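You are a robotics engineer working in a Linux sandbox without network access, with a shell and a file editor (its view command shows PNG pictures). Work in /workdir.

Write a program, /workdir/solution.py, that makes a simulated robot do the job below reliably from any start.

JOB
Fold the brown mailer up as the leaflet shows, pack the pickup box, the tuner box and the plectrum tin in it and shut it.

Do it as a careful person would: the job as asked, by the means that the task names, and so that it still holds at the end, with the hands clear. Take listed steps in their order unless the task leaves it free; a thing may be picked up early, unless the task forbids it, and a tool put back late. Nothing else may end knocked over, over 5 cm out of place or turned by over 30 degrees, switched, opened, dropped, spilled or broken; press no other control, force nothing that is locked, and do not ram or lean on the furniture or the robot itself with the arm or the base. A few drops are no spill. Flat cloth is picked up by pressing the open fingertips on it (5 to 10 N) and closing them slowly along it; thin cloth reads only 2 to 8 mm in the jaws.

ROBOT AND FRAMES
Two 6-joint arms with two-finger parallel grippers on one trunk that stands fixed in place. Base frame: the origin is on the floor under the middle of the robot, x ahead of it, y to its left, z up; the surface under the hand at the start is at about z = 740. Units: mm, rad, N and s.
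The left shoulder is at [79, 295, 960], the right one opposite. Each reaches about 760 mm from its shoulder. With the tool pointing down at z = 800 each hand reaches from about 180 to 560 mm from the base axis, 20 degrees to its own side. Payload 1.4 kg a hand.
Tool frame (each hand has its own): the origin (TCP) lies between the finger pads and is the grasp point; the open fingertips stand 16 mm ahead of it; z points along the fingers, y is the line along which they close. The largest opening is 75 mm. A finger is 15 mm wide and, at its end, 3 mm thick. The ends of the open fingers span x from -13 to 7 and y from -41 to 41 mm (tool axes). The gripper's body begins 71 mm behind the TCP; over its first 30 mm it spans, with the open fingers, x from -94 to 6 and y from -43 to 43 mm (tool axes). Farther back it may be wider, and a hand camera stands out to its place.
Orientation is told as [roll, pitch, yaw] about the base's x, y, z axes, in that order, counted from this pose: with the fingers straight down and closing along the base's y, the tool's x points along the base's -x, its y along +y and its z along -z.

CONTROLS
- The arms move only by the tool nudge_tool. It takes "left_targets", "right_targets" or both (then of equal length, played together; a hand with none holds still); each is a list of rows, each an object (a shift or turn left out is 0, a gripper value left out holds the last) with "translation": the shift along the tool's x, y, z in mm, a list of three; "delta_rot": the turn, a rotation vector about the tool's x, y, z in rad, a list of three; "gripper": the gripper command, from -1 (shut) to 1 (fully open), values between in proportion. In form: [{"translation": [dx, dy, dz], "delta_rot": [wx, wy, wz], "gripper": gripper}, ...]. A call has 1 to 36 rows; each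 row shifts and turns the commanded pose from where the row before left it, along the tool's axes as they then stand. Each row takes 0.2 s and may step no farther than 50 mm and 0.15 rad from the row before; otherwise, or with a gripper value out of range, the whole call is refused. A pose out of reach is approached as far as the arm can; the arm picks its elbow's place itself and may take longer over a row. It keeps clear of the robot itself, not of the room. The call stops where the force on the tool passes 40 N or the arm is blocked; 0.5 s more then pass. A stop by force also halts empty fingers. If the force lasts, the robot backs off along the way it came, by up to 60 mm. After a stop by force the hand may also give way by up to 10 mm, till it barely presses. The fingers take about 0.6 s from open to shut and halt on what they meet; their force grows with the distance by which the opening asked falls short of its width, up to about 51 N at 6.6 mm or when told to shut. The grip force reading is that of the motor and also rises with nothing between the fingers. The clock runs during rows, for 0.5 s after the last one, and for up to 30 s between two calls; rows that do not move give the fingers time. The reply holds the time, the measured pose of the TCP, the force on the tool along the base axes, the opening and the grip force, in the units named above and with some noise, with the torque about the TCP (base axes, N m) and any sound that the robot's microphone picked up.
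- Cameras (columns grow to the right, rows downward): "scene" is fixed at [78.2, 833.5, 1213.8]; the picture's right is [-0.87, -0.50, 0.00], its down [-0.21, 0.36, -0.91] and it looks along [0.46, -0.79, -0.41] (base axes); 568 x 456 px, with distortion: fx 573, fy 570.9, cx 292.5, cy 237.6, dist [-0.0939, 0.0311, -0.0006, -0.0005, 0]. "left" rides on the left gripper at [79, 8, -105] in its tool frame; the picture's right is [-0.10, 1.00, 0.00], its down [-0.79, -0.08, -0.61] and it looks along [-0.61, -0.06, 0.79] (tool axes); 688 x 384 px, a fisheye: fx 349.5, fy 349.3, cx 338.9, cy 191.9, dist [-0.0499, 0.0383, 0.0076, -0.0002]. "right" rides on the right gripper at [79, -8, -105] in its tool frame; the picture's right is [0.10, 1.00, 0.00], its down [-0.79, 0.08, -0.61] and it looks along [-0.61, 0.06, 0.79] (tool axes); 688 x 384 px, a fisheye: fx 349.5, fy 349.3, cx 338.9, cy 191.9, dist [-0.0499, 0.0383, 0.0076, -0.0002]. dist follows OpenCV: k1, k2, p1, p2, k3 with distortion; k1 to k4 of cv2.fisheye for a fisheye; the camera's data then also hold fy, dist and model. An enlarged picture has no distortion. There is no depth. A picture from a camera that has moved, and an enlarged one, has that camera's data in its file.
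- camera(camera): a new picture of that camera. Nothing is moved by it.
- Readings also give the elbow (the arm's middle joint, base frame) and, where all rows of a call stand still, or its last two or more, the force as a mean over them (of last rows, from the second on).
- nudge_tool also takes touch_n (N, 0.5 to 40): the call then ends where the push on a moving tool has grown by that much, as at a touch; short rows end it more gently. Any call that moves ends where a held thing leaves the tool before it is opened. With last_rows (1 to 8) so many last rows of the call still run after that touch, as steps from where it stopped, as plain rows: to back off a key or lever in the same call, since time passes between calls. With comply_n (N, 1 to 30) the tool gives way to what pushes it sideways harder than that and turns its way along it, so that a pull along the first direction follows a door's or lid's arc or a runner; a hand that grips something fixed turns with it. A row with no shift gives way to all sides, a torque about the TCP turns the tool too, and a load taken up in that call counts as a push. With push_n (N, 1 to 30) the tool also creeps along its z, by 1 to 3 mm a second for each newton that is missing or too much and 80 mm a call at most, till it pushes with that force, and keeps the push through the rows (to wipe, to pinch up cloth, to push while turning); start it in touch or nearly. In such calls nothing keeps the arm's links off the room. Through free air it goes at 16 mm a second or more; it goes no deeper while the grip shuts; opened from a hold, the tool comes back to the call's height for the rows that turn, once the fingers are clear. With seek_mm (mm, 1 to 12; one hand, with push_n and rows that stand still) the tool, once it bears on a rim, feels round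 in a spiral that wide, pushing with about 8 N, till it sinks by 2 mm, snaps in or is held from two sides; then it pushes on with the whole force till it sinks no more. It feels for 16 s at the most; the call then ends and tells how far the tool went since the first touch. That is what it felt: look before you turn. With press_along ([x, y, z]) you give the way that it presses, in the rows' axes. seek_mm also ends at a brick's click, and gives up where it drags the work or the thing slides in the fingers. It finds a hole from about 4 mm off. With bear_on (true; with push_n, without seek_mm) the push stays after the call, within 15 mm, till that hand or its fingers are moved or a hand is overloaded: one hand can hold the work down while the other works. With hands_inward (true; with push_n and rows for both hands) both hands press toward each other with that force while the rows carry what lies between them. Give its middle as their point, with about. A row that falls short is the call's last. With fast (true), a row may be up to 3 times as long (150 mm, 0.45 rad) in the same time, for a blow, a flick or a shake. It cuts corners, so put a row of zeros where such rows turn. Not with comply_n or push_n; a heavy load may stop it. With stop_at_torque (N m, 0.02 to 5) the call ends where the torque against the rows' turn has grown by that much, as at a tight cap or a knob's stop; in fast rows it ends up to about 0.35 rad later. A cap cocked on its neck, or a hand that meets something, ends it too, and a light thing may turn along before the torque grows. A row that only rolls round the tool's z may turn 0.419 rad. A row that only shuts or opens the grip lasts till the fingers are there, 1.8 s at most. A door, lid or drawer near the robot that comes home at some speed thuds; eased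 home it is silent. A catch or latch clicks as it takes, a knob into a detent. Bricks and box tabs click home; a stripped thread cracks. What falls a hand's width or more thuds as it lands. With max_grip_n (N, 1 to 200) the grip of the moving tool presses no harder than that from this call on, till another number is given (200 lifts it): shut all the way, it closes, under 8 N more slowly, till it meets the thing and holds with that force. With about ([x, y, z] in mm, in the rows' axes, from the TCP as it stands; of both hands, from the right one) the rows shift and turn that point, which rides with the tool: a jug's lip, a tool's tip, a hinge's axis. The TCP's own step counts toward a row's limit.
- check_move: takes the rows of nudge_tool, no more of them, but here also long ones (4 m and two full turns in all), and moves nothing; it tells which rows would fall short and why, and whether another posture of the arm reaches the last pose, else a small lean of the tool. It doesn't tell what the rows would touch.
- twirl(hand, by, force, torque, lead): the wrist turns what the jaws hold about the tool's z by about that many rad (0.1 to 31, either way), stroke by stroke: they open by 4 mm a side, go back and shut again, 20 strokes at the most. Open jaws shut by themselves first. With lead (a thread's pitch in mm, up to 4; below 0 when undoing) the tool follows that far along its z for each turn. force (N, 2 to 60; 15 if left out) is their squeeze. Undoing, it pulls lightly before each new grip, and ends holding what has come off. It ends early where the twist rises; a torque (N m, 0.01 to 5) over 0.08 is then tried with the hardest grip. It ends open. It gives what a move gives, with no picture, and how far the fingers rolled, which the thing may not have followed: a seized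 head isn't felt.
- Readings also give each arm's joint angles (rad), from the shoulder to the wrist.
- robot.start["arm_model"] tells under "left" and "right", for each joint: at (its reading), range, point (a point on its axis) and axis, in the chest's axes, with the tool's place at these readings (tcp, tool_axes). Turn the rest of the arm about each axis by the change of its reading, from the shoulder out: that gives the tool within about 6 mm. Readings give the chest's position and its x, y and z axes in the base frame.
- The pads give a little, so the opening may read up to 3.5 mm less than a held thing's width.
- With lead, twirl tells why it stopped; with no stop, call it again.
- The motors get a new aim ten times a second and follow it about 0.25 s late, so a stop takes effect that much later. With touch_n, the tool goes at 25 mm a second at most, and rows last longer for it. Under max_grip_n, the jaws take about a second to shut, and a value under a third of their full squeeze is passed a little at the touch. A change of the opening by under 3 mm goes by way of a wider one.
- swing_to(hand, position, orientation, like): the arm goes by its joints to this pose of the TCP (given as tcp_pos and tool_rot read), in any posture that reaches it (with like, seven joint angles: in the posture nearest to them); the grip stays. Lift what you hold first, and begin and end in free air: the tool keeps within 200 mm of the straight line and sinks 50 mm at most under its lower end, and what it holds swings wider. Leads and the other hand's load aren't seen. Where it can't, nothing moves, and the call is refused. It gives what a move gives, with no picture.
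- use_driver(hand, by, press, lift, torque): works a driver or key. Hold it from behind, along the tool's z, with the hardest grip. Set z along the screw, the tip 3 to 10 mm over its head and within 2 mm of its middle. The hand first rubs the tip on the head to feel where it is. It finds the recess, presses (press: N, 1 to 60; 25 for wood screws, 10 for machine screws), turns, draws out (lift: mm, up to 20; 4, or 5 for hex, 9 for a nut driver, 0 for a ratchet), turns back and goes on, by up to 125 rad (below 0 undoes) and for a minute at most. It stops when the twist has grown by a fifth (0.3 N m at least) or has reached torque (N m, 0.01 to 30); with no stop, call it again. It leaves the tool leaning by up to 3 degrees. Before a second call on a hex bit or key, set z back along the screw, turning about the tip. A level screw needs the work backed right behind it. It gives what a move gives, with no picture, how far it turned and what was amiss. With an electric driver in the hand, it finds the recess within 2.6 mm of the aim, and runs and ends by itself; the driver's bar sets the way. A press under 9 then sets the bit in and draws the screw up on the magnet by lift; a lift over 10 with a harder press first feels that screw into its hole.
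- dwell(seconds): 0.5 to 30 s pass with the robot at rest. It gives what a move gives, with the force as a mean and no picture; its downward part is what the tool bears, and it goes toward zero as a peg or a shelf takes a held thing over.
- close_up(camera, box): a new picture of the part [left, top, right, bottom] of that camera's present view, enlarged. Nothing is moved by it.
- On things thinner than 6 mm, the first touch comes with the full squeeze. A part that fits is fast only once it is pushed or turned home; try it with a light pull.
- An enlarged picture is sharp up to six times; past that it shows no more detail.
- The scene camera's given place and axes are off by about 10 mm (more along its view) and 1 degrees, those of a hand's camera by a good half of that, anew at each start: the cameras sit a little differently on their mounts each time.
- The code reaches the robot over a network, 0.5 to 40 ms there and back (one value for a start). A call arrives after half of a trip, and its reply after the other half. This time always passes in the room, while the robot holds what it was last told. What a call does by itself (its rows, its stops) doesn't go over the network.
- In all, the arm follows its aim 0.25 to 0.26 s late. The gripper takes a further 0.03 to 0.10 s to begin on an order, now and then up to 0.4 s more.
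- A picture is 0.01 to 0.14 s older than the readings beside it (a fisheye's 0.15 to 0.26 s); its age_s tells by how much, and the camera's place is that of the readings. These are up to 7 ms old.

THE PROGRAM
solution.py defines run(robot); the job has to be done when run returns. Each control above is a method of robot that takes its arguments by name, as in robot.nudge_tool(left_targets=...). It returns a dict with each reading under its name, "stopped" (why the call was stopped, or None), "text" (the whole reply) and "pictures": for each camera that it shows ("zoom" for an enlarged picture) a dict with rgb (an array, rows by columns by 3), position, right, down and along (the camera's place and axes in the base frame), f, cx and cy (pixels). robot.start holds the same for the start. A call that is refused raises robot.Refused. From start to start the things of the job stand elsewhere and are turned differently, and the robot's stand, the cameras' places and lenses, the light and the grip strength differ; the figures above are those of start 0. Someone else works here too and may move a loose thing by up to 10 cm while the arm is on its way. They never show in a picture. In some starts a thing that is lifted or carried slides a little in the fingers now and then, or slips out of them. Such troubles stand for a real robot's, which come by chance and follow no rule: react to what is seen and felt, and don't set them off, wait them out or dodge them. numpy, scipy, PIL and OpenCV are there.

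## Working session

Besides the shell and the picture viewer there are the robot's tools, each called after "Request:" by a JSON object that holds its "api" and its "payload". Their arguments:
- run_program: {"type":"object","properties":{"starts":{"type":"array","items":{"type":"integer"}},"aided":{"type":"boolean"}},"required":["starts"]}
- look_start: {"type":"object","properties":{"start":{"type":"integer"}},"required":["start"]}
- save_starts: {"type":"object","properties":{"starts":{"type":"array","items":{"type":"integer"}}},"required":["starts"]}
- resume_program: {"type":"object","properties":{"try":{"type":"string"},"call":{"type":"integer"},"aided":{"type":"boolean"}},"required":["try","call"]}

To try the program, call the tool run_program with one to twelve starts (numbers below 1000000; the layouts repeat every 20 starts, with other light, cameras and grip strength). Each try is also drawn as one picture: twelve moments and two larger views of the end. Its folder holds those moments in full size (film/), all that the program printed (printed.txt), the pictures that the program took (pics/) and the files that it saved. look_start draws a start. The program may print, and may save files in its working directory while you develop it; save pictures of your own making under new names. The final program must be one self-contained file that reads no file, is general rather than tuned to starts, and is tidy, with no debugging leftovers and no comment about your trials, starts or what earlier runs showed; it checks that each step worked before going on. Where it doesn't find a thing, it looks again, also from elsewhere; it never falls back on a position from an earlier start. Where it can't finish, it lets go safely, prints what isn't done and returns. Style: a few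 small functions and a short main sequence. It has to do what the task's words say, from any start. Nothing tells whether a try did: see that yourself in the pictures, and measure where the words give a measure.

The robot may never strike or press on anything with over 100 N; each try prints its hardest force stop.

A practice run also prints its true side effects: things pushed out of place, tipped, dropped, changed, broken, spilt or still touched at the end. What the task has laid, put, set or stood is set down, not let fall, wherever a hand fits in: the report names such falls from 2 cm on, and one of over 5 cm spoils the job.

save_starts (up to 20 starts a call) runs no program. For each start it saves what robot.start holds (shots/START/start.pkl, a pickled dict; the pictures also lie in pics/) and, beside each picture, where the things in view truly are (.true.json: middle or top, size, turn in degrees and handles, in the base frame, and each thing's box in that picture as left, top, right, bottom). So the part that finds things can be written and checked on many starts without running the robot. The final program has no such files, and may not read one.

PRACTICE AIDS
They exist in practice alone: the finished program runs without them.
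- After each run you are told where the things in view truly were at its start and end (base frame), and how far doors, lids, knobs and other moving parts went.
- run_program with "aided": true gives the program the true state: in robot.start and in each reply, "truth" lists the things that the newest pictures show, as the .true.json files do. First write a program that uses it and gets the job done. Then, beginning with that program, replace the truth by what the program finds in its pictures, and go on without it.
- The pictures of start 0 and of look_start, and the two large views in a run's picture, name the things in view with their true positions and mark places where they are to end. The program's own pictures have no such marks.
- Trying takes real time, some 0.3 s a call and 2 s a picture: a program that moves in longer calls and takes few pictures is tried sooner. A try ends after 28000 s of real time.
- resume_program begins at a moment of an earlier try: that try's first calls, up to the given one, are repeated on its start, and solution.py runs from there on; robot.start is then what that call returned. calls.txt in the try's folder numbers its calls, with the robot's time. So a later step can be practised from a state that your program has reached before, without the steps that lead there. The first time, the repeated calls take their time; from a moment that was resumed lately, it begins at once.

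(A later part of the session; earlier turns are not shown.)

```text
truly, parts that move: brown mailer left inner wall turns from 90 (shut) to 0 (open) degrees: -0 at the start, -0 to 136.7 on the way, 86.5 at the end; brown mailer left wall top turns from 90 (shut) to 0 (open) degrees: -0 at the start, -0 to 94.3 on the way, 92.8 at the end; brown mailer left outer wall turns from 90 (shut) to 0 (open) degrees: -0 at the start, -0 to 90.4 on the way, 89.6 at the end; brown mailer left back ear turns from 90 (shut) to 0 (open) degrees: 0 at the start, -24.5 to 149.2 on the way, 89.5 at the end; brown mailer right back ear turns from 90 (shut) to 0 (open) degrees: 0 at the start, -24.5 to 138.8 on the way, 89.5 at the end; brown mailer right wall top turns from 90 (shut) to 0 (open) degrees: -0 at the start, -0 to 91.8 on the way, 90.6 at the end; brown mailer right outer wall turns from 90 (shut) to 0 (open) degrees: -0 at the start, -0.1 to 90.5 on the way, 89.6 at the end; brown mailer right inner wall turns from 90 (shut) to 0 (open) degrees: -0 at the start, -0 to 135.5 on the way, 88.8 at the end
The mailer is folded, packed and shut.

start 834012: the program ran to its end; ended at 1061 s after 497 calls; force stops 0; side effects: none; picture: runs/100_start834012/film.png
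truly, at the start (base frame, mm): brown mailer middle [317.0, -33.0, 741.0], turned -92.0 degrees; pickup box middle [497.0, 174.0, 749.0], turned -105.0 degrees; brown mailer inside top [321.0, -33.0, 743.0], turned -92.0 degrees; tuner box middle [376.0, -358.0, 748.0], turned -161.0 degrees; plectrum tin middle [565.0, -305.0, 748.0], turned -151.0 degrees; brown mailer left front ear middle [237.0, 78.0, 741.0], turned to -0.0 degrees (shut 90.0, open 0.0); brown mailer left outer wall middle [321.0, 89.0, 741.0], turned to -0.0 degrees (shut 90.0, open 0.0); brown mailer front wall middle [231.0, -30.0, 741.0], turned to 0.0 degrees (shut 90.0, open 0.0); brown mailer left wall top middle [323.0, 127.0, 741.0], turned to -0.0 degrees (shut 90.0, open 0.0); brown mailer right inner wall middle [309.0, -229.0, 741.0], turned to -0.0 degrees (shut 90.0, open 0.0); brown mailer right wall top middle [310.0, -193.0, 741.0], turned to -0.0 degrees (shut 90.0, open 0.0); brown mailer left inner wall middle [324.0, 163.0, 741.0], turned to -0.0 degrees (shut 90.0, open 0.0); brown mailer left back ear middle [405.0, 71.0, 741.0], turned to 0.0 degrees (shut 90.0, open 0.0); brown mailer right outer wall middle [312.0, -156.0, 741.0], turned to -0.0 degrees (shut 90.0, open 0.0); brown mailer back wall middle [402.0, -37.0, 741.0], turned to -0.0 degrees (shut 90.0, open 0.0); brown mailer right back ear middle [396.0, -144.0, 741.0], turned to 0.0 degrees (shut 90.0, open 0.0)
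truly, at the end (base frame, mm): brown mailer middle [394.0, -22.0, 741.0], turned -94.0 degrees; brown mailer right wall top middle [388.0, -107.0, 810.0], turned to 88.9 degrees (shut 90.0, open 0.0); brown mailer left wall top middle [399.0, 63.0, 809.0], turned to 92.9 degrees (shut 90.0, open 0.0); brown mailer right outer wall middle [388.0, -110.0, 776.0], turned to 89.6 degrees (shut 90.0, open 0.0); brown mailer right inner wall middle [389.0, -103.0, 777.0], turned to 90.5 degrees (shut 90.0, open 0.0); brown mailer right lid wing middle [391.0, -93.0, 783.0], turned to 103.1 degrees (shut 90.0, open 0.0); brown mailer left outer wall middle [399.0, 66.0, 776.0], turned to 89.6 degrees (shut 90.0, open 0.0); brown mailer left inner wall middle [399.0, 59.0, 776.0], turned to 86.5 degrees (shut 90.0, open 0.0); brown mailer left lid wing middle [400.0, 49.0, 783.0], turned to 103.1 degrees (shut 90.0, open 0.0); brown mailer lid middle [394.0, -22.0, 807.0], turned to 91.5 degrees (shut 90.0, open 0.0); brown mailer front wall middle [341.0, -19.0, 775.0], turned to 88.4 degrees (shut 90.0, open 0.0); brown mailer tuck flap middle [345.0, -19.0, 774.0], turned to 88.1 degrees (shut 90.0, open 0.0); red plug middle [333.0, -425.0, 747.0], turned -90.0 degrees; red patch lead middle [234.0, -455.0, 743.0]; teal t-shirt middle [321.0, 451.0, 784.0]; red plug middle [333.0, -485.0, 747.0], turned -90.0 degrees
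truly, parts that move: brown mailer left front ear turns from 90 (shut) to 0 (open) degrees: -0 at the start, -2.4 to 161.9 on the way, 89.5 at the end; brown mailer left outer wall turns from 90 (shut) to 0 (open) degrees: -0 at the start, -0 to 90.4 on the way, 89.6 at the end; brown mailer front wall turns from 90 (shut) to 0 (open) degrees: 0 at the start, 0 to 135.7 on the way, 88.4 at the end; brown mailer left wall top turns from 90 (shut) to 0 (open) degrees: -0 at the start, -0 to 94.3 on the way, 92.9 at the end; brown mailer right inner wall turns from 90 (shut) to 0 (open) degrees: -0 at the start, -0 to 134.5 on the way, 90.5 at the end; brown mailer right wall top turns from 90 (shut) to 0 (open) degrees: -0 at the start, -0 to 90.9 on the way, 88.9 at the end; brown mailer left inner wall turns from 90 (shut) to 0 (open) degrees: -0 at the start, -0 to 138.3 on the way, 86.5 at the end; brown mailer left back ear turns from 90 (shut) to 0 (open) degrees: 0 at the start, -17.5 to 148.5 on the way, 89.5 at the end
The mailer is folded, packed and shut.

start 845007: the program ran to its end; ended at 1102 s after 525 calls; force stops 0; side effects: none; picture: runs/100_start845007/film.png
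truly, at the start (base frame, mm): brown mailer middle [371.0, -60.0, 741.0], turned -84.0 degrees; pickup box middle [613.0, 226.0, 749.0], turned -120.0 degrees; brown mailer inside top [374.0, -60.0, 743.0], turned -84.0 degrees; tuner box middle [579.0, -242.0, 748.0], turned -23.0 degrees; plectrum tin middle [673.0, -204.0, 748.0], turned -109.0 degrees; brown mailer left inner wall middle [352.0, 135.0, 741.0], turned to -0.0 degrees (shut 90.0, open 0.0); brown mailer left wall top middle [355.0, 99.0, 741.0], turned to -0.0 degrees (shut 90.0, open 0.0); brown mailer right wall top middle [386.0, -219.0, 741.0], turned to -0.0 degrees (shut 90.0, open 0.0); brown mailer right front ear middle [297.0, -175.0, 741.0], turned to -0.0 degrees (shut 90.0, open 0.0); brown mailer right outer wall middle [382.0, -182.0, 741.0], turned to -0.0 degrees (shut 90.0, open 0.0); brown mailer left outer wall middle [359.0, 62.0, 741.0], turned to -0.0 degrees (shut 90.0, open 0.0); brown mailer right inner wall middle [389.0, -255.0, 741.0], turned to -0.0 degrees (shut 90.0, open 0.0); brown mailer left front ear middle [276.0, 39.0, 741.0], turned to -0.0 degrees (shut 90.0, open 0.0); brown mailer left back ear middle [444.0, 55.0, 741.0], turned to 0.0 degrees (shut 90.0, open 0.0); brown mailer right back ear middle [465.0, -159.0, 741.0], turned to 0.0 degrees (shut 90.0, open 0.0); brown mailer front wall middle [286.0, -68.0, 741.0], turned to 0.0 degrees (shut 90.0, open 0.0)
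truly, at the end (base frame, mm): brown mailer middle [396.0, 13.0, 741.0], turned -89.0 degrees; brown mailer left wall top middle [395.0, 98.0, 809.0], turned to 93.2 degrees (shut 90.0, open 0.0); brown mailer right wall top middle [397.0, -72.0, 810.0], turned to 87.9 degrees (shut 90.0, open 0.0); brown mailer left outer wall middle [395.0, 102.0, 776.0], turned to 89.6 degrees (shut 90.0, open 0.0); brown mailer right outer wall middle [397.0, -75.0, 776.0], turned to 89.6 degrees (shut 90.0, open 0.0); brown mailer left inner wall middle [395.0, 95.0, 776.0], turned to 86.2 degrees (shut 90.0, open 0.0); brown mailer left lid wing middle [397.0, 84.0, 783.0], turned to 103.2 degrees (shut 90.0, open 0.0); brown mailer right inner wall middle [397.0, -68.0, 777.0], turned to 91.4 degrees (shut 90.0, open 0.0); brown mailer right lid wing middle [399.0, -58.0, 783.0], turned to 103.2 degrees (shut 90.0, open 0.0); brown mailer lid middle [396.0, 13.0, 807.0], turned to 91.5 degrees (shut 90.0, open 0.0); brown mailer front wall middle [344.0, 13.0, 775.0], turned to 89.2 degrees (shut 90.0, open 0.0); red plug middle [433.0, -375.0, 747.0], turned -90.0 degrees; red patch lead middle [334.0, -405.0, 743.0]; red plug middle [433.0, -435.0, 747.0], turned -90.0 degrees; teal t-shirt middle [421.0, 501.0, 784.0]; yellow plug middle [423.0, -495.0, 745.0], turned -90.0 degrees
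truly, parts that move: brown mailer left inner wall turns from 90 (shut) to 0 (open) degrees: -0 at the start, -0.1 to 134.1 on the way, 86.2 at the end; brown mailer left wall top turns from 90 (shut) to 0 (open) degrees: -0 at the start, -0.1 to 94.2 on the way, 93.2 at the end; brown mailer right wall top turns from 90 (shut) to 0 (open) degrees: -0 at the start, -0 to 91.2 on the way, 87.9 at the end; brown mailer right front ear turns from 90 (shut) to 0 (open) degrees: -0 at the start, -4.9 to 157.6 on the way, 89.5 at the end; brown mailer right outer wall turns from 90 (shut) to 0 (open) degrees: -0 at the start, -0 to 90.4 on the way, 89.6 at the end; brown mailer left outer wall turns from 90 (shut) to 0 (open) degrees: -0 at the start, -0 to 90.4 on the way, 89.6 at the end; brown mailer right inner wall turns from 90 (shut) to 0 (open) degrees: -0 at the start, -0 to 136.2 on the way, 91.4 at the end; brown mailer left front ear turns from 90 (shut) to 0 (open) degrees: -0 at the start, -4.9 to 153.6 on the way, 89.5 at the end
The mailer is folded, packed and shut.

start 856015: the program ran to its end; ended at 1119 s after 538 calls; force stops 0; side effects: none; picture: runs/100_start856015/film.png
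truly, at the start (base frame, mm): brown mailer middle [315.0, -21.0, 741.0], turned -71.0 degrees; pickup box middle [466.0, 276.0, 749.0], turned 121.0 degrees; brown mailer inside top [319.0, -20.0, 743.0], turned -71.0 degrees; tuner box middle [484.0, -162.0, 748.0], turned -4.0 degrees; plectrum tin middle [591.0, -224.0, 748.0], turned -114.0 degrees; white plug middle [373.0, -566.0, 745.0], turned -90.0 degrees; yellow plug middle [373.0, -505.0, 745.0], turned -90.0 degrees; yellow power lead middle [284.0, -475.0, 743.0]; yellow plug middle [373.0, -445.0, 745.0], turned -90.0 degrees; brown mailer left outer wall middle [275.0, 94.0, 741.0], turned to -0.0 degrees (shut 90.0, open 0.0); brown mailer left wall top middle [263.0, 130.0, 741.0], turned to -0.0 degrees (shut 90.0, open 0.0); brown mailer left front ear middle [200.0, 53.0, 741.0], turned to -0.0 degrees (shut 90.0, open 0.0); brown mailer left inner wall middle [251.0, 164.0, 741.0], turned to -0.0 degrees (shut 90.0, open 0.0); red plug middle [383.0, -385.0, 747.0], turned -90.0 degrees; brown mailer left back ear middle [359.0, 108.0, 741.0], turned to 0.0 degrees (shut 90.0, open 0.0); brown mailer front wall middle [234.0, -49.0, 741.0], turned to 0.0 degrees (shut 90.0, open 0.0)
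truly, at the end (base frame, mm): brown mailer middle [375.0, 49.0, 741.0], turned -92.0 degrees; brown mailer right wall top middle [373.0, -36.0, 810.0], turned to 89.5 degrees (shut 90.0, open 0.0); brown mailer left wall top middle [378.0, 134.0, 809.0], turned to 93.0 degrees (shut 90.0, open 0.0); brown mailer right outer wall middle [373.0, -39.0, 776.0], turned to 89.6 degrees (shut 90.0, open 0.0); brown mailer left outer wall middle [378.0, 138.0, 776.0], turned to 89.6 degrees (shut 90.0, open 0.0); brown mailer right inner wall middle [373.0, -32.0, 776.0], turned to 89.9 degrees (shut 90.0, open 0.0); brown mailer right lid wing middle [375.0, -22.0, 783.0], turned to 103.1 degrees (shut 90.0, open 0.0); brown mailer left inner wall middle [378.0, 131.0, 776.0], turned to 86.3 degrees (shut 90.0, open 0.0); brown mailer left lid wing middle [380.0, 121.0, 783.0], turned to 103.1 degrees (shut 90.0, open 0.0); brown mailer lid middle [376.0, 49.0, 807.0], turned to 91.5 degrees (shut 90.0, open 0.0); brown mailer front wall middle [323.0, 51.0, 775.0], turned to 89.2 degrees (shut 90.0, open 0.0); red plug middle [383.0, -325.0, 747.0], turned -90.0 degrees; red patch lead middle [284.0, -355.0, 743.0]; red plug middle [383.0, -385.0, 747.0], turned -90.0 degrees; teal t-shirt middle [371.0, 551.0, 784.0]; yellow plug middle [373.0, -445.0, 745.0], turned -90.0 degrees
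truly, parts that move: brown mailer left outer wall turns from 90 (shut) to 0 (open) degrees: -0 at the start, -0.1 to 90.5 on the way, 89.6 at the end; brown mailer left wall top turns from 90 (shut) to 0 (open) degrees: -0 at the start, -0.1 to 94.3 on the way, 93 at the end; brown mailer left front ear turns from 90 (shut) to 0 (open) degrees: -0 at the start, -4.2 to 159.2 on the way, 89.5 at the end; brown mailer left inner wall turns from 90 (shut) to 0 (open) degrees: -0 at the start, -0.1 to 133.6 on the way, 86.3 at the end; brown mailer left back ear turns from 90 (shut) to 0 (open) degrees: 0 at the start, -20.4 to 142.4 on the way, 89.4 at the end; brown mailer front wall turns from 90 (shut) to 0 (open) degrees: 0 at the start, 0 to 136.9 on the way, 89.2 at the end; brown mailer right inner wall turns from 90 (shut) to 0 (open) degrees: -0 at the start, -0 to 109.8 on the way, 89.9 at the end; brown mailer right wall top turns from 90 (shut) to 0 (open) degrees: -0 at the start, -0 to 95.6 on the way, 89.5 at the end
The mailer is folded, packed and shut.

start 867017: the program ran to its end; ended at 1105 s after 529 calls; force stops 0; side effects: none; picture: runs/100_start867017/film.png
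truly, at the start (base frame, mm): brown mailer middle [281.0, 31.0, 741.0], turned -97.0 degrees; pickup box middle [490.0, 221.0, 749.0], turned -110.0 degrees; brown mailer inside top [285.0, 31.0, 743.0], turned -97.0 degrees; tuner box middle [310.0, -313.0, 748.0], turned 168.0 degrees; plectrum tin middle [494.0, -205.0, 748.0], turned 118.0 degrees; brown mailer left outer wall middle [297.0, 153.0, 741.0], turned to -0.0 degrees (shut 90.0, open 0.0); brown mailer left back ear middle [379.0, 127.0, 741.0], turned to 0.0 degrees (shut 90.0, open 0.0); brown mailer left wall top middle [302.0, 190.0, 741.0], turned to -0.0 degrees (shut 90.0, open 0.0); brown mailer back wall middle [366.0, 20.0, 741.0], turned to -0.0 degrees (shut 90.0, open 0.0); brown mailer left front ear middle [212.0, 149.0, 741.0], turned to -0.0 degrees (shut 90.0, open 0.0); brown mailer left inner wall middle [306.0, 226.0, 741.0], turned to -0.0 degrees (shut 90.0, open 0.0); brown mailer right wall top middle [261.0, -127.0, 741.0], turned to -0.0 degrees (shut 90.0, open 0.0); brown mailer right inner wall middle [256.0, -164.0, 741.0], turned to -0.0 degrees (shut 90.0, open 0.0); brown mailer front wall middle [197.0, 42.0, 741.0], turned to 0.0 degrees (shut 90.0, open 0.0); brown mailer right outer wall middle [266.0, -90.0, 741.0], turned to -0.0 degrees (shut 90.0, open 0.0); brown mailer right back ear middle [351.0, -86.0, 741.0], turned to 0.0 degrees (shut 90.0, open 0.0)
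truly, at the end (base frame, mm): brown mailer right wall top middle [384.0, -59.0, 810.0], turned to 89.9 degrees (shut 90.0, open 0.0); brown mailer left wall top middle [397.0, 111.0, 809.0], turned to 93.1 degrees (shut 90.0, open 0.0); brown mailer right outer wall middle [384.0, -62.0, 776.0], turned to 89.6 degrees (shut 90.0, open 0.0); brown mailer right inner wall middle [384.0, -55.0, 776.0], turned to 89.5 degrees (shut 90.0, open 0.0); brown mailer right lid wing middle [387.0, -45.0, 783.0], turned to 103.2 degrees (shut 90.0, open 0.0); brown mailer left outer wall middle [397.0, 114.0, 776.0], turned to 89.6 degrees (shut 90.0, open 0.0); brown mailer left inner wall middle [397.0, 107.0, 776.0], turned to 86.3 degrees (shut 90.0, open 0.0); brown mailer left lid wing middle [398.0, 97.0, 783.0], turned to 103.2 degrees (shut 90.0, open 0.0); brown mailer lid middle [391.0, 26.0, 807.0], turned to 91.5 degrees (shut 90.0, open 0.0); brown mailer front wall middle [339.0, 30.0, 775.0], turned to 89.1 degrees (shut 90.0, open 0.0); red plug middle [333.0, -375.0, 747.0], turned -90.0 degrees; red patch lead middle [234.0, -405.0, 743.0]; teal t-shirt middle [321.0, 501.0, 784.0]; red plug middle [333.0, -435.0, 747.0], turned -90.0 degrees; yellow plug middle [323.0, -495.0, 745.0], turned -90.0 degrees; yellow power lead middle [234.0, -525.0, 743.0]
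truly, parts that move: brown mailer left outer wall turns from 90 (shut) to 0 (open) degrees: -0 at the start, -0 to 90.5 on the way, 89.6 at the end; brown mailer left back ear turns from 90 (shut) to 0 (open) degrees: 0 at the start, -34.1 to 154.6 on the way, 90 at the end; brown mailer left wall top turns from 90 (shut) to 0 (open) degrees: -0 at the start, -0 to 94.3 on the way, 93.1 at the end; brown mailer back wall turns from 90 (shut) to 0 (open) degrees: -0 at the start, -0.1 to 148.6 on the way, 91.1 at the end; brown mailer left front ear turns from 90 (shut) to 0 (open) degrees: -0 at the start, -2.6 to 159.6 on the way, 90 at the end; brown mailer left inner wall turns from 90 (shut) to 0 (open) degrees: -0 at the start, -0 to 137 on the way, 86.3 at the end; brown mailer right wall top turns from 90 (shut) to 0 (open) degrees: -0 at the start, -0.1 to 91.7 on the way, 89.9 at the end; brown mailer right inner wall turns from 90 (shut) to 0 (open) degrees: -0 at the start, -0 to 137.7 on the way, 89.5 at the end
The mailer is folded, packed and shut.

start 878019: the program ran to its end; ended at 1100 s after 538 calls; force stops 0; side effects: none; picture: runs/100_start878019/film.png
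truly, at the start (base frame, mm): brown mailer middle [289.0, 92.0, 741.0], turned -102.0 degrees; pickup box middle [529.0, 280.0, 749.0], turned -129.0 degrees; brown mailer inside top [293.0, 91.0, 743.0], turned -102.0 degrees; tuner box middle [362.0, -179.0, 748.0], turned -133.0 degrees; plectrum tin middle [504.0, -155.0, 748.0], turned -39.0 degrees; yellow plug middle [323.0, -505.0, 745.0], turned -90.0 degrees; yellow plug middle [323.0, -445.0, 745.0], turned -90.0 degrees; white plug middle [323.0, -566.0, 745.0], turned -90.0 degrees; red plug middle [333.0, -385.0, 747.0], turned -90.0 degrees; yellow power lead middle [234.0, -475.0, 743.0]; brown mailer left outer wall middle [313.0, 212.0, 741.0], turned to -0.0 degrees (shut 90.0, open 0.0); brown mailer left front ear middle [228.0, 214.0, 741.0], turned to -0.0 degrees (shut 90.0, open 0.0); brown mailer left wall top middle [321.0, 248.0, 741.0], turned to -0.0 degrees (shut 90.0, open 0.0); brown mailer left back ear middle [392.0, 180.0, 741.0], turned to 0.0 degrees (shut 90.0, open 0.0); brown mailer front wall middle [205.0, 109.0, 741.0], turned to 0.0 degrees (shut 90.0, open 0.0); brown mailer back wall middle [373.0, 74.0, 741.0], turned to -0.0 degrees (shut 90.0, open 0.0)
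truly, at the end (base frame, mm): brown mailer right wall top middle [381.0, 5.0, 809.0], turned to 92.3 degrees (shut 90.0, open 0.0); brown mailer left wall top middle [400.0, 174.0, 809.0], turned to 92.9 degrees (shut 90.0, open 0.0); brown mailer right outer wall middle [381.0, 2.0, 776.0], turned to 89.6 degrees (shut 90.0, open 0.0); brown mailer right inner wall middle [382.0, 9.0, 776.0], turned to 87.0 degrees (shut 90.0, open 0.0); brown mailer right lid wing middle [385.0, 19.0, 783.0], turned to 103.2 degrees (shut 90.0, open 0.0); brown mailer left outer wall middle [400.0, 178.0, 776.0], turned to 89.6 degrees (shut 90.0, open 0.0); brown mailer left inner wall middle [400.0, 171.0, 776.0], turned to 86.5 degrees (shut 90.0, open 0.0); brown mailer left lid wing middle [401.0, 160.0, 783.0], turned to 103.2 degrees (shut 90.0, open 0.0); brown mailer lid middle [391.0, 90.0, 807.0], turned to 91.5 degrees (shut 90.0, open 0.0); brown mailer front wall middle [339.0, 96.0, 775.0], turned to 88.9 degrees (shut 90.0, open 0.0); brown mailer tuck flap middle [342.0, 95.0, 774.0], turned to 88.1 degrees (shut 90.0, open 0.0); red plug middle [333.0, -325.0, 747.0], turned -90.0 degrees; teal t-shirt middle [321.0, 551.0, 784.0]; red patch lead middle [234.0, -355.0, 743.0]; red plug middle [333.0, -385.0, 747.0], turned -90.0 degrees; yellow plug middle [323.0, -445.0, 745.0], turned -90.0 degrees
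truly, parts that move: brown mailer left outer wall turns from 90 (shut) to 0 (open) degrees: -0 at the start, -0 to 90.4 on the way, 89.6 at the end; brown mailer left front ear turns from 90 (shut) to 0 (open) degrees: -0 at the start, -3.7 to 158.6 on the way, 89.8 at the end; brown mailer left wall top turns from 90 (shut) to 0 (open) degrees: -0 at the start, -0 to 94.3 on the way, 92.9 at the end; brown mailer left back ear turns from 90 (shut) to 0 (open) degrees: 0 at the start, -27.9 to 135.7 on the way, 89.5 at the end; brown mailer front wall turns from 90 (shut) to 0 (open) degrees: 0 at the start, 0 to 136.5 on the way, 88.9 at the end; brown mailer back wall turns from 90 (shut) to 0 (open) degrees: -0 at the start, -0.1 to 147 on the way, 91.1 at the end; brown mailer left inner wall turns from 90 (shut) to 0 (open) degrees: -0 at the start, -0 to 137.2 on the way, 86.5 at the end; brown mailer right back ear turns from 90 (shut) to 0 (open) degrees: 0 at the start, -27.9 to 140.4 on the way, 89.5 at the end
The mailer is folded, packed and shut.

start 889006: the program ran to its end; ended at 1074 s after 499 calls; force stops 0; side effects: none; picture: runs/100_start889006/film.png
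truly, at the start (base frame, mm): brown mailer middle [374.0, -3.0, 741.0], turned -84.0 degrees; pickup box middle [516.0, 250.0, 749.0], turned 51.0 degrees; brown mailer inside top [378.0, -3.0, 743.0], turned -84.0 degrees; tuner box middle [513.0, -213.0, 748.0], turned -7.0 degrees; plectrum tin middle [654.0, -186.0, 748.0], turned 161.0 degrees; yellow power lead middle [334.0, -475.0, 743.0]; white plug middle [423.0, -566.0, 745.0], turned -90.0 degrees; yellow plug middle [423.0, -505.0, 745.0], turned -90.0 degrees; brown mailer left front ear middle [279.0, 95.0, 741.0], turned to -0.0 degrees (shut 90.0, open 0.0); brown mailer left wall top middle [357.0, 156.0, 741.0], turned to -0.0 degrees (shut 90.0, open 0.0); brown mailer left outer wall middle [361.0, 119.0, 741.0], turned to -0.0 degrees (shut 90.0, open 0.0); brown mailer left inner wall middle [353.0, 192.0, 741.0], turned to -0.0 degrees (shut 90.0, open 0.0); yellow plug middle [423.0, -445.0, 745.0], turned -90.0 degrees; red patch lead middle [334.0, -355.0, 743.0]; red plug middle [433.0, -385.0, 747.0], turned -90.0 degrees; brown mailer left back ear middle [446.0, 113.0, 741.0], turned to 0.0 degrees (shut 90.0, open 0.0)
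truly, at the end (base frame, mm): brown mailer right wall top middle [393.0, -24.0, 810.0], turned to 88.4 degrees (shut 90.0, open 0.0); brown mailer left wall top middle [393.0, 147.0, 809.0], turned to 93.9 degrees (shut 90.0, open 0.0); brown mailer right outer wall middle [393.0, -27.0, 776.0], turned to 89.6 degrees (shut 90.0, open 0.0); brown mailer left outer wall middle [393.0, 150.0, 776.0], turned to 89.6 degrees (shut 90.0, open 0.0); brown mailer right inner wall middle [393.0, -20.0, 777.0], turned to 91.0 degrees (shut 90.0, open 0.0); brown mailer right lid wing middle [395.0, -10.0, 783.0], turned to 103.2 degrees (shut 90.0, open 0.0); brown mailer left inner wall middle [393.0, 143.0, 776.0], turned to 85.5 degrees (shut 90.0, open 0.0); brown mailer left lid wing middle [395.0, 133.0, 783.0], turned to 103.2 degrees (shut 90.0, open 0.0); brown mailer lid middle [393.0, 61.0, 807.0], turned to 91.5 degrees (shut 90.0, open 0.0); brown mailer front wall middle [340.0, 61.0, 775.0], turned to 88.8 degrees (shut 90.0, open 0.0); red plug middle [433.0, -325.0, 747.0], turned -90.0 degrees; red patch lead middle [334.0, -355.0, 743.0]; red plug middle [433.0, -385.0, 747.0], turned -90.0 degrees; teal t-shirt middle [421.0, 551.0, 784.0]; yellow plug middle [423.0, -445.0, 745.0], turned -90.0 degrees; yellow power lead middle [334.0, -475.0, 743.0]
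truly, parts that move: brown mailer left front ear turns from 90 (shut) to 0 (open) degrees: -0 at the start, -6.8 to 158.5 on the way, 89.4 at the end; brown mailer left wall top turns from 90 (shut) to 0 (open) degrees: -0 at the start, -0.1 to 94.4 on the way, 93.9 at the end; brown mailer left outer wall turns from 90 (shut) to 0 (open) degrees: -0 at the start, -0 to 90.4 on the way, 89.6 at the end; brown mailer left inner wall turns from 90 (shut) to 0 (open) degrees: -0 at the start, -0.1 to 110.1 on the way, 85.5 at the end; brown mailer left back ear turns from 90 (shut) to 0 (open) degrees: 0 at the start, -41.2 to 143.6 on the way, 89.5 at the end; brown mailer right inner wall turns from 90 (shut) to 0 (open) degrees: -0 at the start, -0.1 to 136.9 on the way, 91 at the end; brown mailer right wall top turns from 90 (shut) to 0 (open) degrees: -0 at the start, -1.2 to 90.9 on the way, 88.4 at the end; brown mailer right front ear turns from 90 (shut) to 0 (open) degrees: -0 at the start, -6.8 to 158.7 on the way, 89.4 at the end
The mailer is folded, packed and shut.

start 890018: the program ran to its end; ended at 1298 s after 859 calls; force stops 0; side effects: none; picture: runs/100_start890018/film.png
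truly, at the start (base frame, mm): brown mailer middle [305.0, -50.0, 741.0], turned -101.0 degrees; pickup box middle [478.0, 164.0, 749.0], turned 109.0 degrees; brown mailer inside top [309.0, -51.0, 743.0], turned -101.0 degrees; tuner box middle [249.0, -350.0, 748.0], turned -177.0 degrees; plectrum tin middle [537.0, -254.0, 748.0], turned 71.0 degrees; brown mailer right inner wall middle [267.0, -243.0, 741.0], turned to -0.0 degrees (shut 90.0, open 0.0); brown mailer right wall top middle [274.0, -207.0, 741.0], turned to -0.0 degrees (shut 90.0, open 0.0); brown mailer left front ear middle [243.0, 72.0, 741.0], turned to -0.0 degrees (shut 90.0, open 0.0); brown mailer front wall middle [221.0, -34.0, 741.0], turned to 0.0 degrees (shut 90.0, open 0.0); brown mailer left outer wall middle [328.0, 70.0, 741.0], turned to -0.0 degrees (shut 90.0, open 0.0); brown mailer right outer wall middle [282.0, -170.0, 741.0], turned to -0.0 degrees (shut 90.0, open 0.0); brown mailer right back ear middle [367.0, -172.0, 741.0], turned to 0.0 degrees (shut 90.0, open 0.0); brown mailer left wall top middle [336.0, 107.0, 741.0], turned to -0.0 degrees (shut 90.0, open 0.0); brown mailer left back ear middle [408.0, 40.0, 741.0], turned to 0.0 degrees (shut 90.0, open 0.0); brown mailer left inner wall middle [343.0, 143.0, 741.0], turned to -0.0 degrees (shut 90.0, open 0.0); brown mailer back wall middle [389.0, -66.0, 741.0], turned to -0.0 degrees (shut 90.0, open 0.0)
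truly, at the end (base frame, mm): brown mailer middle [370.0, -17.0, 741.0], turned -89.0 degrees; pickup box middle [382.0, -15.0, 752.0], turned 92.0 degrees; brown mailer inside top [374.0, -17.0, 743.0], turned -89.0 degrees; tuner box middle [214.0, -261.0, 748.0], turned 178.0 degrees; plectrum tin middle [537.0, -254.0, 748.0], turned 71.0 degrees; brown mailer left lid wing middle [426.0, 85.0, 859.0], turned to 1.1 degrees (shut 90.0, open 0.0); brown mailer right lid wing middle [424.0, -118.0, 859.0], turned to 11.1 degrees (shut 90.0, open 0.0); brown mailer left wall top middle [369.0, 68.0, 810.0], turned to 90.4 degrees (shut 90.0, open 0.0); brown mailer right wall top middle [371.0, -103.0, 810.0], turned to 89.1 degrees (shut 90.0, open 0.0); brown mailer tuck flap middle [432.0, -17.0, 939.0], turned to 0.3 degrees (shut 90.0, open 0.0); brown mailer left outer wall middle [369.0, 71.0, 776.0], turned to 89.6 degrees (shut 90.0, open 0.0); brown mailer left inner wall middle [369.0, 64.0, 776.0], turned to 89.0 degrees (shut 90.0, open 0.0); brown mailer left back ear middle [399.0, 68.0, 775.0], turned to 89.4 degrees (shut 90.0, open 0.0); brown mailer right outer wall middle [371.0, -106.0, 776.0], turned to 89.6 degrees (shut 90.0, open 0.0); brown mailer right inner wall middle [371.0, -99.0, 776.0], turned to 90.3 degrees (shut 90.0, open 0.0); brown mailer lid middle [428.0, -17.0, 859.0], turned to -0.6 degrees (shut 90.0, open 0.0)
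truly, parts that move: brown mailer right inner wall turns from 90 (shut) to 0 (open) degrees: -0 at the start, -0 to 134.6 on the way, 90.3 at the end; brown mailer right wall top turns from 90 (shut) to 0 (open) degrees: -0 at the start, -0.2 to 90.3 on the way, 89.1 at the end; brown mailer left front ear turns from 90 (shut) to 0 (open) degrees: -0 at the start, -3.6 to 154.2 on the way, 89.4 at the end; brown mailer front wall turns from 90 (shut) to 0 (open) degrees: 0 at the start, 0 to 136.5 on the way, 88 at the end; brown mailer left outer wall turns from 90 (shut) to 0 (open) degrees: -0 at the start, -0 to 90.4 on the way, 89.6 at the end; brown mailer right outer wall turns from 90 (shut) to 0 (open) degrees: -0 at the start, -0 to 90.4 on the way, 89.6 at the end; brown mailer right back ear turns from 90 (shut) to 0 (open) degrees: 0 at the start, -22 to 139.6 on the way, 89.4 at the end; brown mailer left wall top turns from 90 (shut) to 0 (open) degrees: -0 at the start, -0 to 98.1 on the way, 90.4 at the end
Trouble with packing the tuner box: the tuner box could not be taken up
Trouble with packing the tuner box: the tuner box could not be taken up
Trouble with packing the tuner box: the tuner box could not be taken up
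Not done: packing the tuner box and all that comes after it (it does not come out as it should).

start 901002: the program ran to its end; ended at 1066 s after 507 calls; force stops 0; side effects: none; picture: runs/100_start901002/film.png
truly, at the start (base frame, mm): brown mailer middle [373.0, 4.0, 741.0], turned -57.0 degrees; pickup box middle [605.0, 321.0, 749.0], turned 54.0 degrees; brown mailer inside top [376.0, 6.0, 743.0], turned -57.0 degrees; tuner box middle [588.0, -64.0, 748.0], turned -172.0 degrees; plectrum tin middle [637.0, -169.0, 748.0], turned 138.0 degrees; brown mailer left back ear middle [383.0, 140.0, 741.0], turned to 0.0 degrees (shut 90.0, open 0.0); brown mailer left inner wall middle [264.0, 167.0, 741.0], turned to -0.0 degrees (shut 90.0, open 0.0); brown mailer left wall top middle [284.0, 137.0, 741.0], turned to -0.0 degrees (shut 90.0, open 0.0); brown mailer left outer wall middle [305.0, 106.0, 741.0], turned to -0.0 degrees (shut 90.0, open 0.0); brown mailer left lid wing middle [457.0, 182.0, 741.0], turned to 0.0 degrees (shut 90.0, open 0.0); brown mailer front wall middle [301.0, -43.0, 741.0], turned to 0.0 degrees (shut 90.0, open 0.0); brown mailer back wall middle [444.0, 51.0, 741.0], turned to -0.0 degrees (shut 90.0, open 0.0); brown mailer left front ear middle [243.0, 47.0, 741.0], turned to -0.0 degrees (shut 90.0, open 0.0); brown mailer right front ear middle [362.0, -132.0, 741.0], turned to -0.0 degrees (shut 90.0, open 0.0); brown mailer lid middle [514.0, 97.0, 741.0], turned to -0.0 degrees (shut 90.0, open 0.0); brown mailer right outer wall middle [440.0, -98.0, 741.0], turned to -0.0 degrees (shut 90.0, open 0.0)
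truly, at the end (base frame, mm): brown mailer middle [378.0, 84.0, 741.0], turned -90.0 degrees; brown mailer left wall top middle [378.0, 169.0, 809.0], turned to 93.1 degrees (shut 90.0, open 0.0); brown mailer right wall top middle [378.0, -1.0, 810.0], turned to 89.8 degrees (shut 90.0, open 0.0); brown mailer left outer wall middle [378.0, 172.0, 776.0], turned to 89.6 degrees (shut 90.0, open 0.0); brown mailer right outer wall middle [378.0, -5.0, 776.0], turned to 89.6 degrees (shut 90.0, open 0.0); brown mailer left inner wall middle [378.0, 165.0, 776.0], turned to 86.3 degrees (shut 90.0, open 0.0); brown mailer left lid wing middle [380.0, 155.0, 783.0], turned to 103.1 degrees (shut 90.0, open 0.0); brown mailer right inner wall middle [378.0, 2.0, 776.0], turned to 89.6 degrees (shut 90.0, open 0.0); brown mailer right lid wing middle [380.0, 12.0, 783.0], turned to 103.0 degrees (shut 90.0, open 0.0); brown mailer lid middle [378.0, 84.0, 807.0], turned to 91.5 degrees (shut 90.0, open 0.0); brown mailer front wall middle [326.0, 84.0, 775.0], turned to 89.0 degrees (shut 90.0, open 0.0); red patch lead middle [334.0, -305.0, 743.0]; red plug middle [433.0, -275.0, 747.0], turned -90.0 degrees; red plug middle [433.0, -335.0, 747.0], turned -90.0 degrees; yellow plug middle [423.0, -395.0, 745.0], turned -90.0 degrees; yellow power lead middle [334.0, -425.0, 743.0]
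truly, parts that move: brown mailer left back ear turns from 90 (shut) to 0 (open) degrees: 0 at the start, -46.3 to 138.1 on the way, 89.5 at the end; brown mailer left inner wall turns from 90 (shut) to 0 (open) degrees: -0 at the start, -0.1 to 136.2 on the way, 86.3 at the end; brown mailer left wall top turns from 90 (shut) to 0 (open) degrees: -0 at the start, -1.7 to 94.3 on the way, 93.1 at the end; brown mailer left outer wall turns from 90 (shut) to 0 (open) degrees: -0 at the start, -0 to 90.4 on the way, 89.6 at the end; brown mailer left lid wing turns from 90 (shut) to 0 (open) degrees: 0 at the start, 0 to 172 on the way, 103.1 at the end; brown mailer front wall turns from 90 (shut) to 0 (open) degrees: 0 at the start, 0 to 136.5 on the way, 89 at the end; brown mailer back wall turns from 90 (shut) to 0 (open) degrees: -0 at the start, -0.1 to 152.7 on the way, 91.1 at the end; brown mailer left front ear turns from 90 (shut) to 0 (open) degrees: -0 at the start, -3.6 to 159 on the way, 89.8 at the end
The mailer is folded, packed and shut.

start 912007: the program ran to its end; ended at 1088 s after 522 calls; force stops 0; side effects: none; picture: runs/100_start912007/film.png
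truly, at the start (base frame, mm): brown mailer middle [371.0, -60.0, 741.0], turned -84.0 degrees; pickup box middle [613.0, 226.0, 749.0], turned -120.0 degrees; brown mailer inside top [374.0, -60.0, 743.0], turned -84.0 degrees; tuner box middle [579.0, -242.0, 748.0], turned -23.0 degrees; plectrum tin middle [673.0, -204.0, 748.0], turned -109.0 degrees; brown mailer right front ear middle [297.0, -175.0, 741.0], turned to -0.0 degrees (shut 90.0, open 0.0); brown mailer right outer wall middle [382.0, -182.0, 741.0], turned to -0.0 degrees (shut 90.0, open 0.0); brown mailer left front ear middle [276.0, 39.0, 741.0], turned to -0.0 degrees (shut 90.0, open 0.0); brown mailer right wall top middle [386.0, -219.0, 741.0], turned to -0.0 degrees (shut 90.0, open 0.0); brown mailer front wall middle [286.0, -68.0, 741.0], turned to 0.0 degrees (shut 90.0, open 0.0); brown mailer right inner wall middle [389.0, -255.0, 741.0], turned to -0.0 degrees (shut 90.0, open 0.0); brown mailer left wall top middle [355.0, 99.0, 741.0], turned to -0.0 degrees (shut 90.0, open 0.0); brown mailer left outer wall middle [359.0, 62.0, 741.0], turned to -0.0 degrees (shut 90.0, open 0.0); brown mailer left inner wall middle [352.0, 135.0, 741.0], turned to -0.0 degrees (shut 90.0, open 0.0); brown mailer right back ear middle [465.0, -159.0, 741.0], turned to 0.0 degrees (shut 90.0, open 0.0); brown mailer left back ear middle [444.0, 55.0, 741.0], turned to 0.0 degrees (shut 90.0, open 0.0)
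truly, at the end (base frame, mm): brown mailer middle [393.0, 11.0, 741.0], turned -92.0 degrees; brown mailer right wall top middle [391.0, -74.0, 810.0], turned to 88.7 degrees (shut 90.0, open 0.0); brown mailer left wall top middle [396.0, 96.0, 809.0], turned to 93.3 degrees (shut 90.0, open 0.0); brown mailer right outer wall middle [391.0, -78.0, 776.0], turned to 89.6 degrees (shut 90.0, open 0.0); brown mailer left outer wall middle [396.0, 99.0, 776.0], turned to 89.6 degrees (shut 90.0, open 0.0); brown mailer right inner wall middle [391.0, -71.0, 777.0], turned to 90.7 degrees (shut 90.0, open 0.0); brown mailer right lid wing middle [393.0, -61.0, 783.0], turned to 103.0 degrees (shut 90.0, open 0.0); brown mailer left inner wall middle [396.0, 92.0, 776.0], turned to 86.1 degrees (shut 90.0, open 0.0); brown mailer left lid wing middle [397.0, 82.0, 783.0], turned to 103.0 degrees (shut 90.0, open 0.0); brown mailer lid middle [394.0, 11.0, 807.0], turned to 91.5 degrees (shut 90.0, open 0.0); brown mailer front wall middle [341.0, 12.0, 775.0], turned to 89.2 degrees (shut 90.0, open 0.0); red plug middle [433.0, -375.0, 747.0], turned -90.0 degrees; red patch lead middle [334.0, -405.0, 743.0]; red plug middle [433.0, -435.0, 747.0], turned -90.0 degrees; teal t-shirt middle [421.0, 501.0, 784.0]; yellow plug middle [423.0, -495.0, 745.0], turned -90.0 degrees
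truly, parts that move: brown mailer right front ear turns from 90 (shut) to 0 (open) degrees: -0 at the start, -4.1 to 154.7 on the way, 89.5 at the end; brown mailer right outer wall turns from 90 (shut) to 0 (open) degrees: -0 at the start, -0 to 90.4 on the way, 89.6 at the end; brown mailer left front ear turns from 90 (shut) to 0 (open) degrees: -0 at the start, -4.1 to 151.3 on the way, 89.5 at the end; brown mailer right wall top turns from 90 (shut) to 0 (open) degrees: -0 at the start, -0 to 90.6 on the way, 88.7 at the end; brown mailer front wall turns from 90 (shut) to 0 (open) degrees: 0 at the start, 0 to 136.8 on the way, 89.2 at the end; brown mailer right inner wall turns from 90 (shut) to 0 (open) degrees: -0 at the start, -0 to 136.4 on the way, 90.7 at the end; brown mailer left wall top turns from 90 (shut) to 0 (open) degrees: -0 at the start, -0.1 to 94.3 on the way, 93.3 at the end; brown mailer left outer wall turns from 90 (shut) to 0 (open) degrees: -0 at the start, -0.4 to 90.4 on the way, 89.6 at the end
The mailer is folded, packed and shut.
```

```bash
cd /workdir && cmp solution.py runs/100_start801007/solution.py && echo same && wc -l solution.py && grep -nE "open\(|truth|pickle|np\.load|imread|imwrite|\.save\(" solution.py; ls runs/100_start890018 runs/100_start890018/film; cat runs/100_start890018/printed.txt | tail -30; ls runs/100_start890018/pics | grep png | tail -40
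```

```text
same
1749 solution.py
runs/100_start890018:
calls.txt
film
film.png
pics
printed.txt
solution.py

runs/100_start890018/film:
00_0s.png
01_36s.png
02_76s.png
03_116s.png
04_165s.png
05_279s.png
06_433s.png
07_624s.png
08_851s.png
09_994s.png
10_1162s.png
11_1298s.png
Trouble with packing the tuner box: the tuner box could not be taken up
Trouble with packing the tuner box: the tuner box could not be taken up
Trouble with packing the tuner box: the tuner box could not be taken up
Not done: packing the tuner box and all that comes after it (it does not come out as it should).
646_left.png
649_right.png
656_right.png
660_left.png
662_right.png
673_right.png
677_left.png
679_right.png
690_right.png
694_left.png
696_right.png
708_right.png
712_left.png
714_right.png
717_left.png
719_right.png
722_left.png
724_right.png
735_right.png
739_left.png
741_right.png
781_left.png
783_right.png
790_right.png
794_left.png
796_right.png
807_right.png
811_left.png
813_right.png
824_right.png
828_left.png
830_right.png
842_right.png
846_left.png
848_right.png
859_right.png
863_left.png
865_right.png
904_left.png
907_right.png
```

View /workdir/runs/100_start890018/film.png

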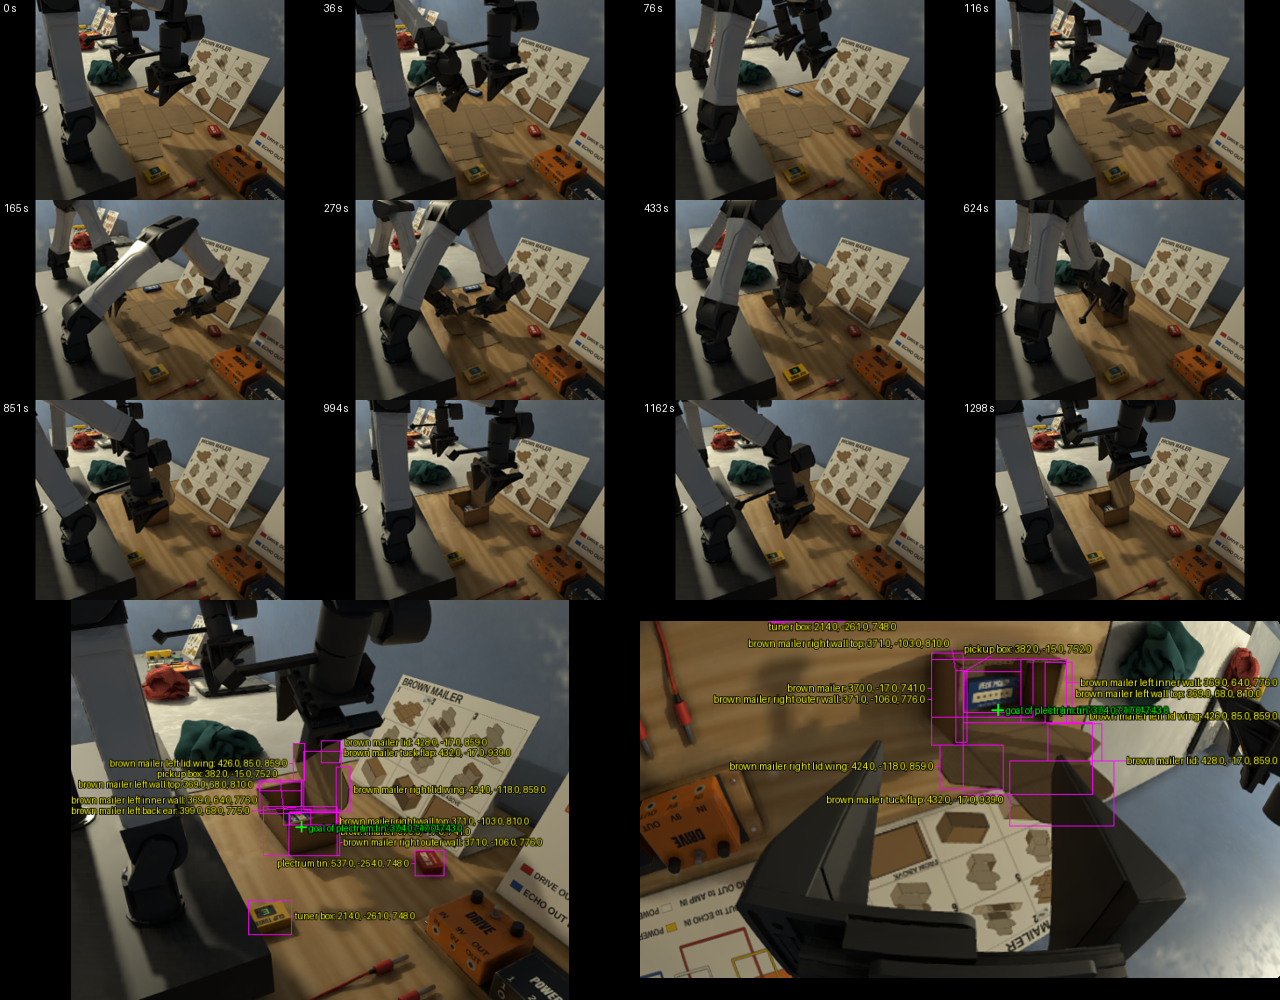

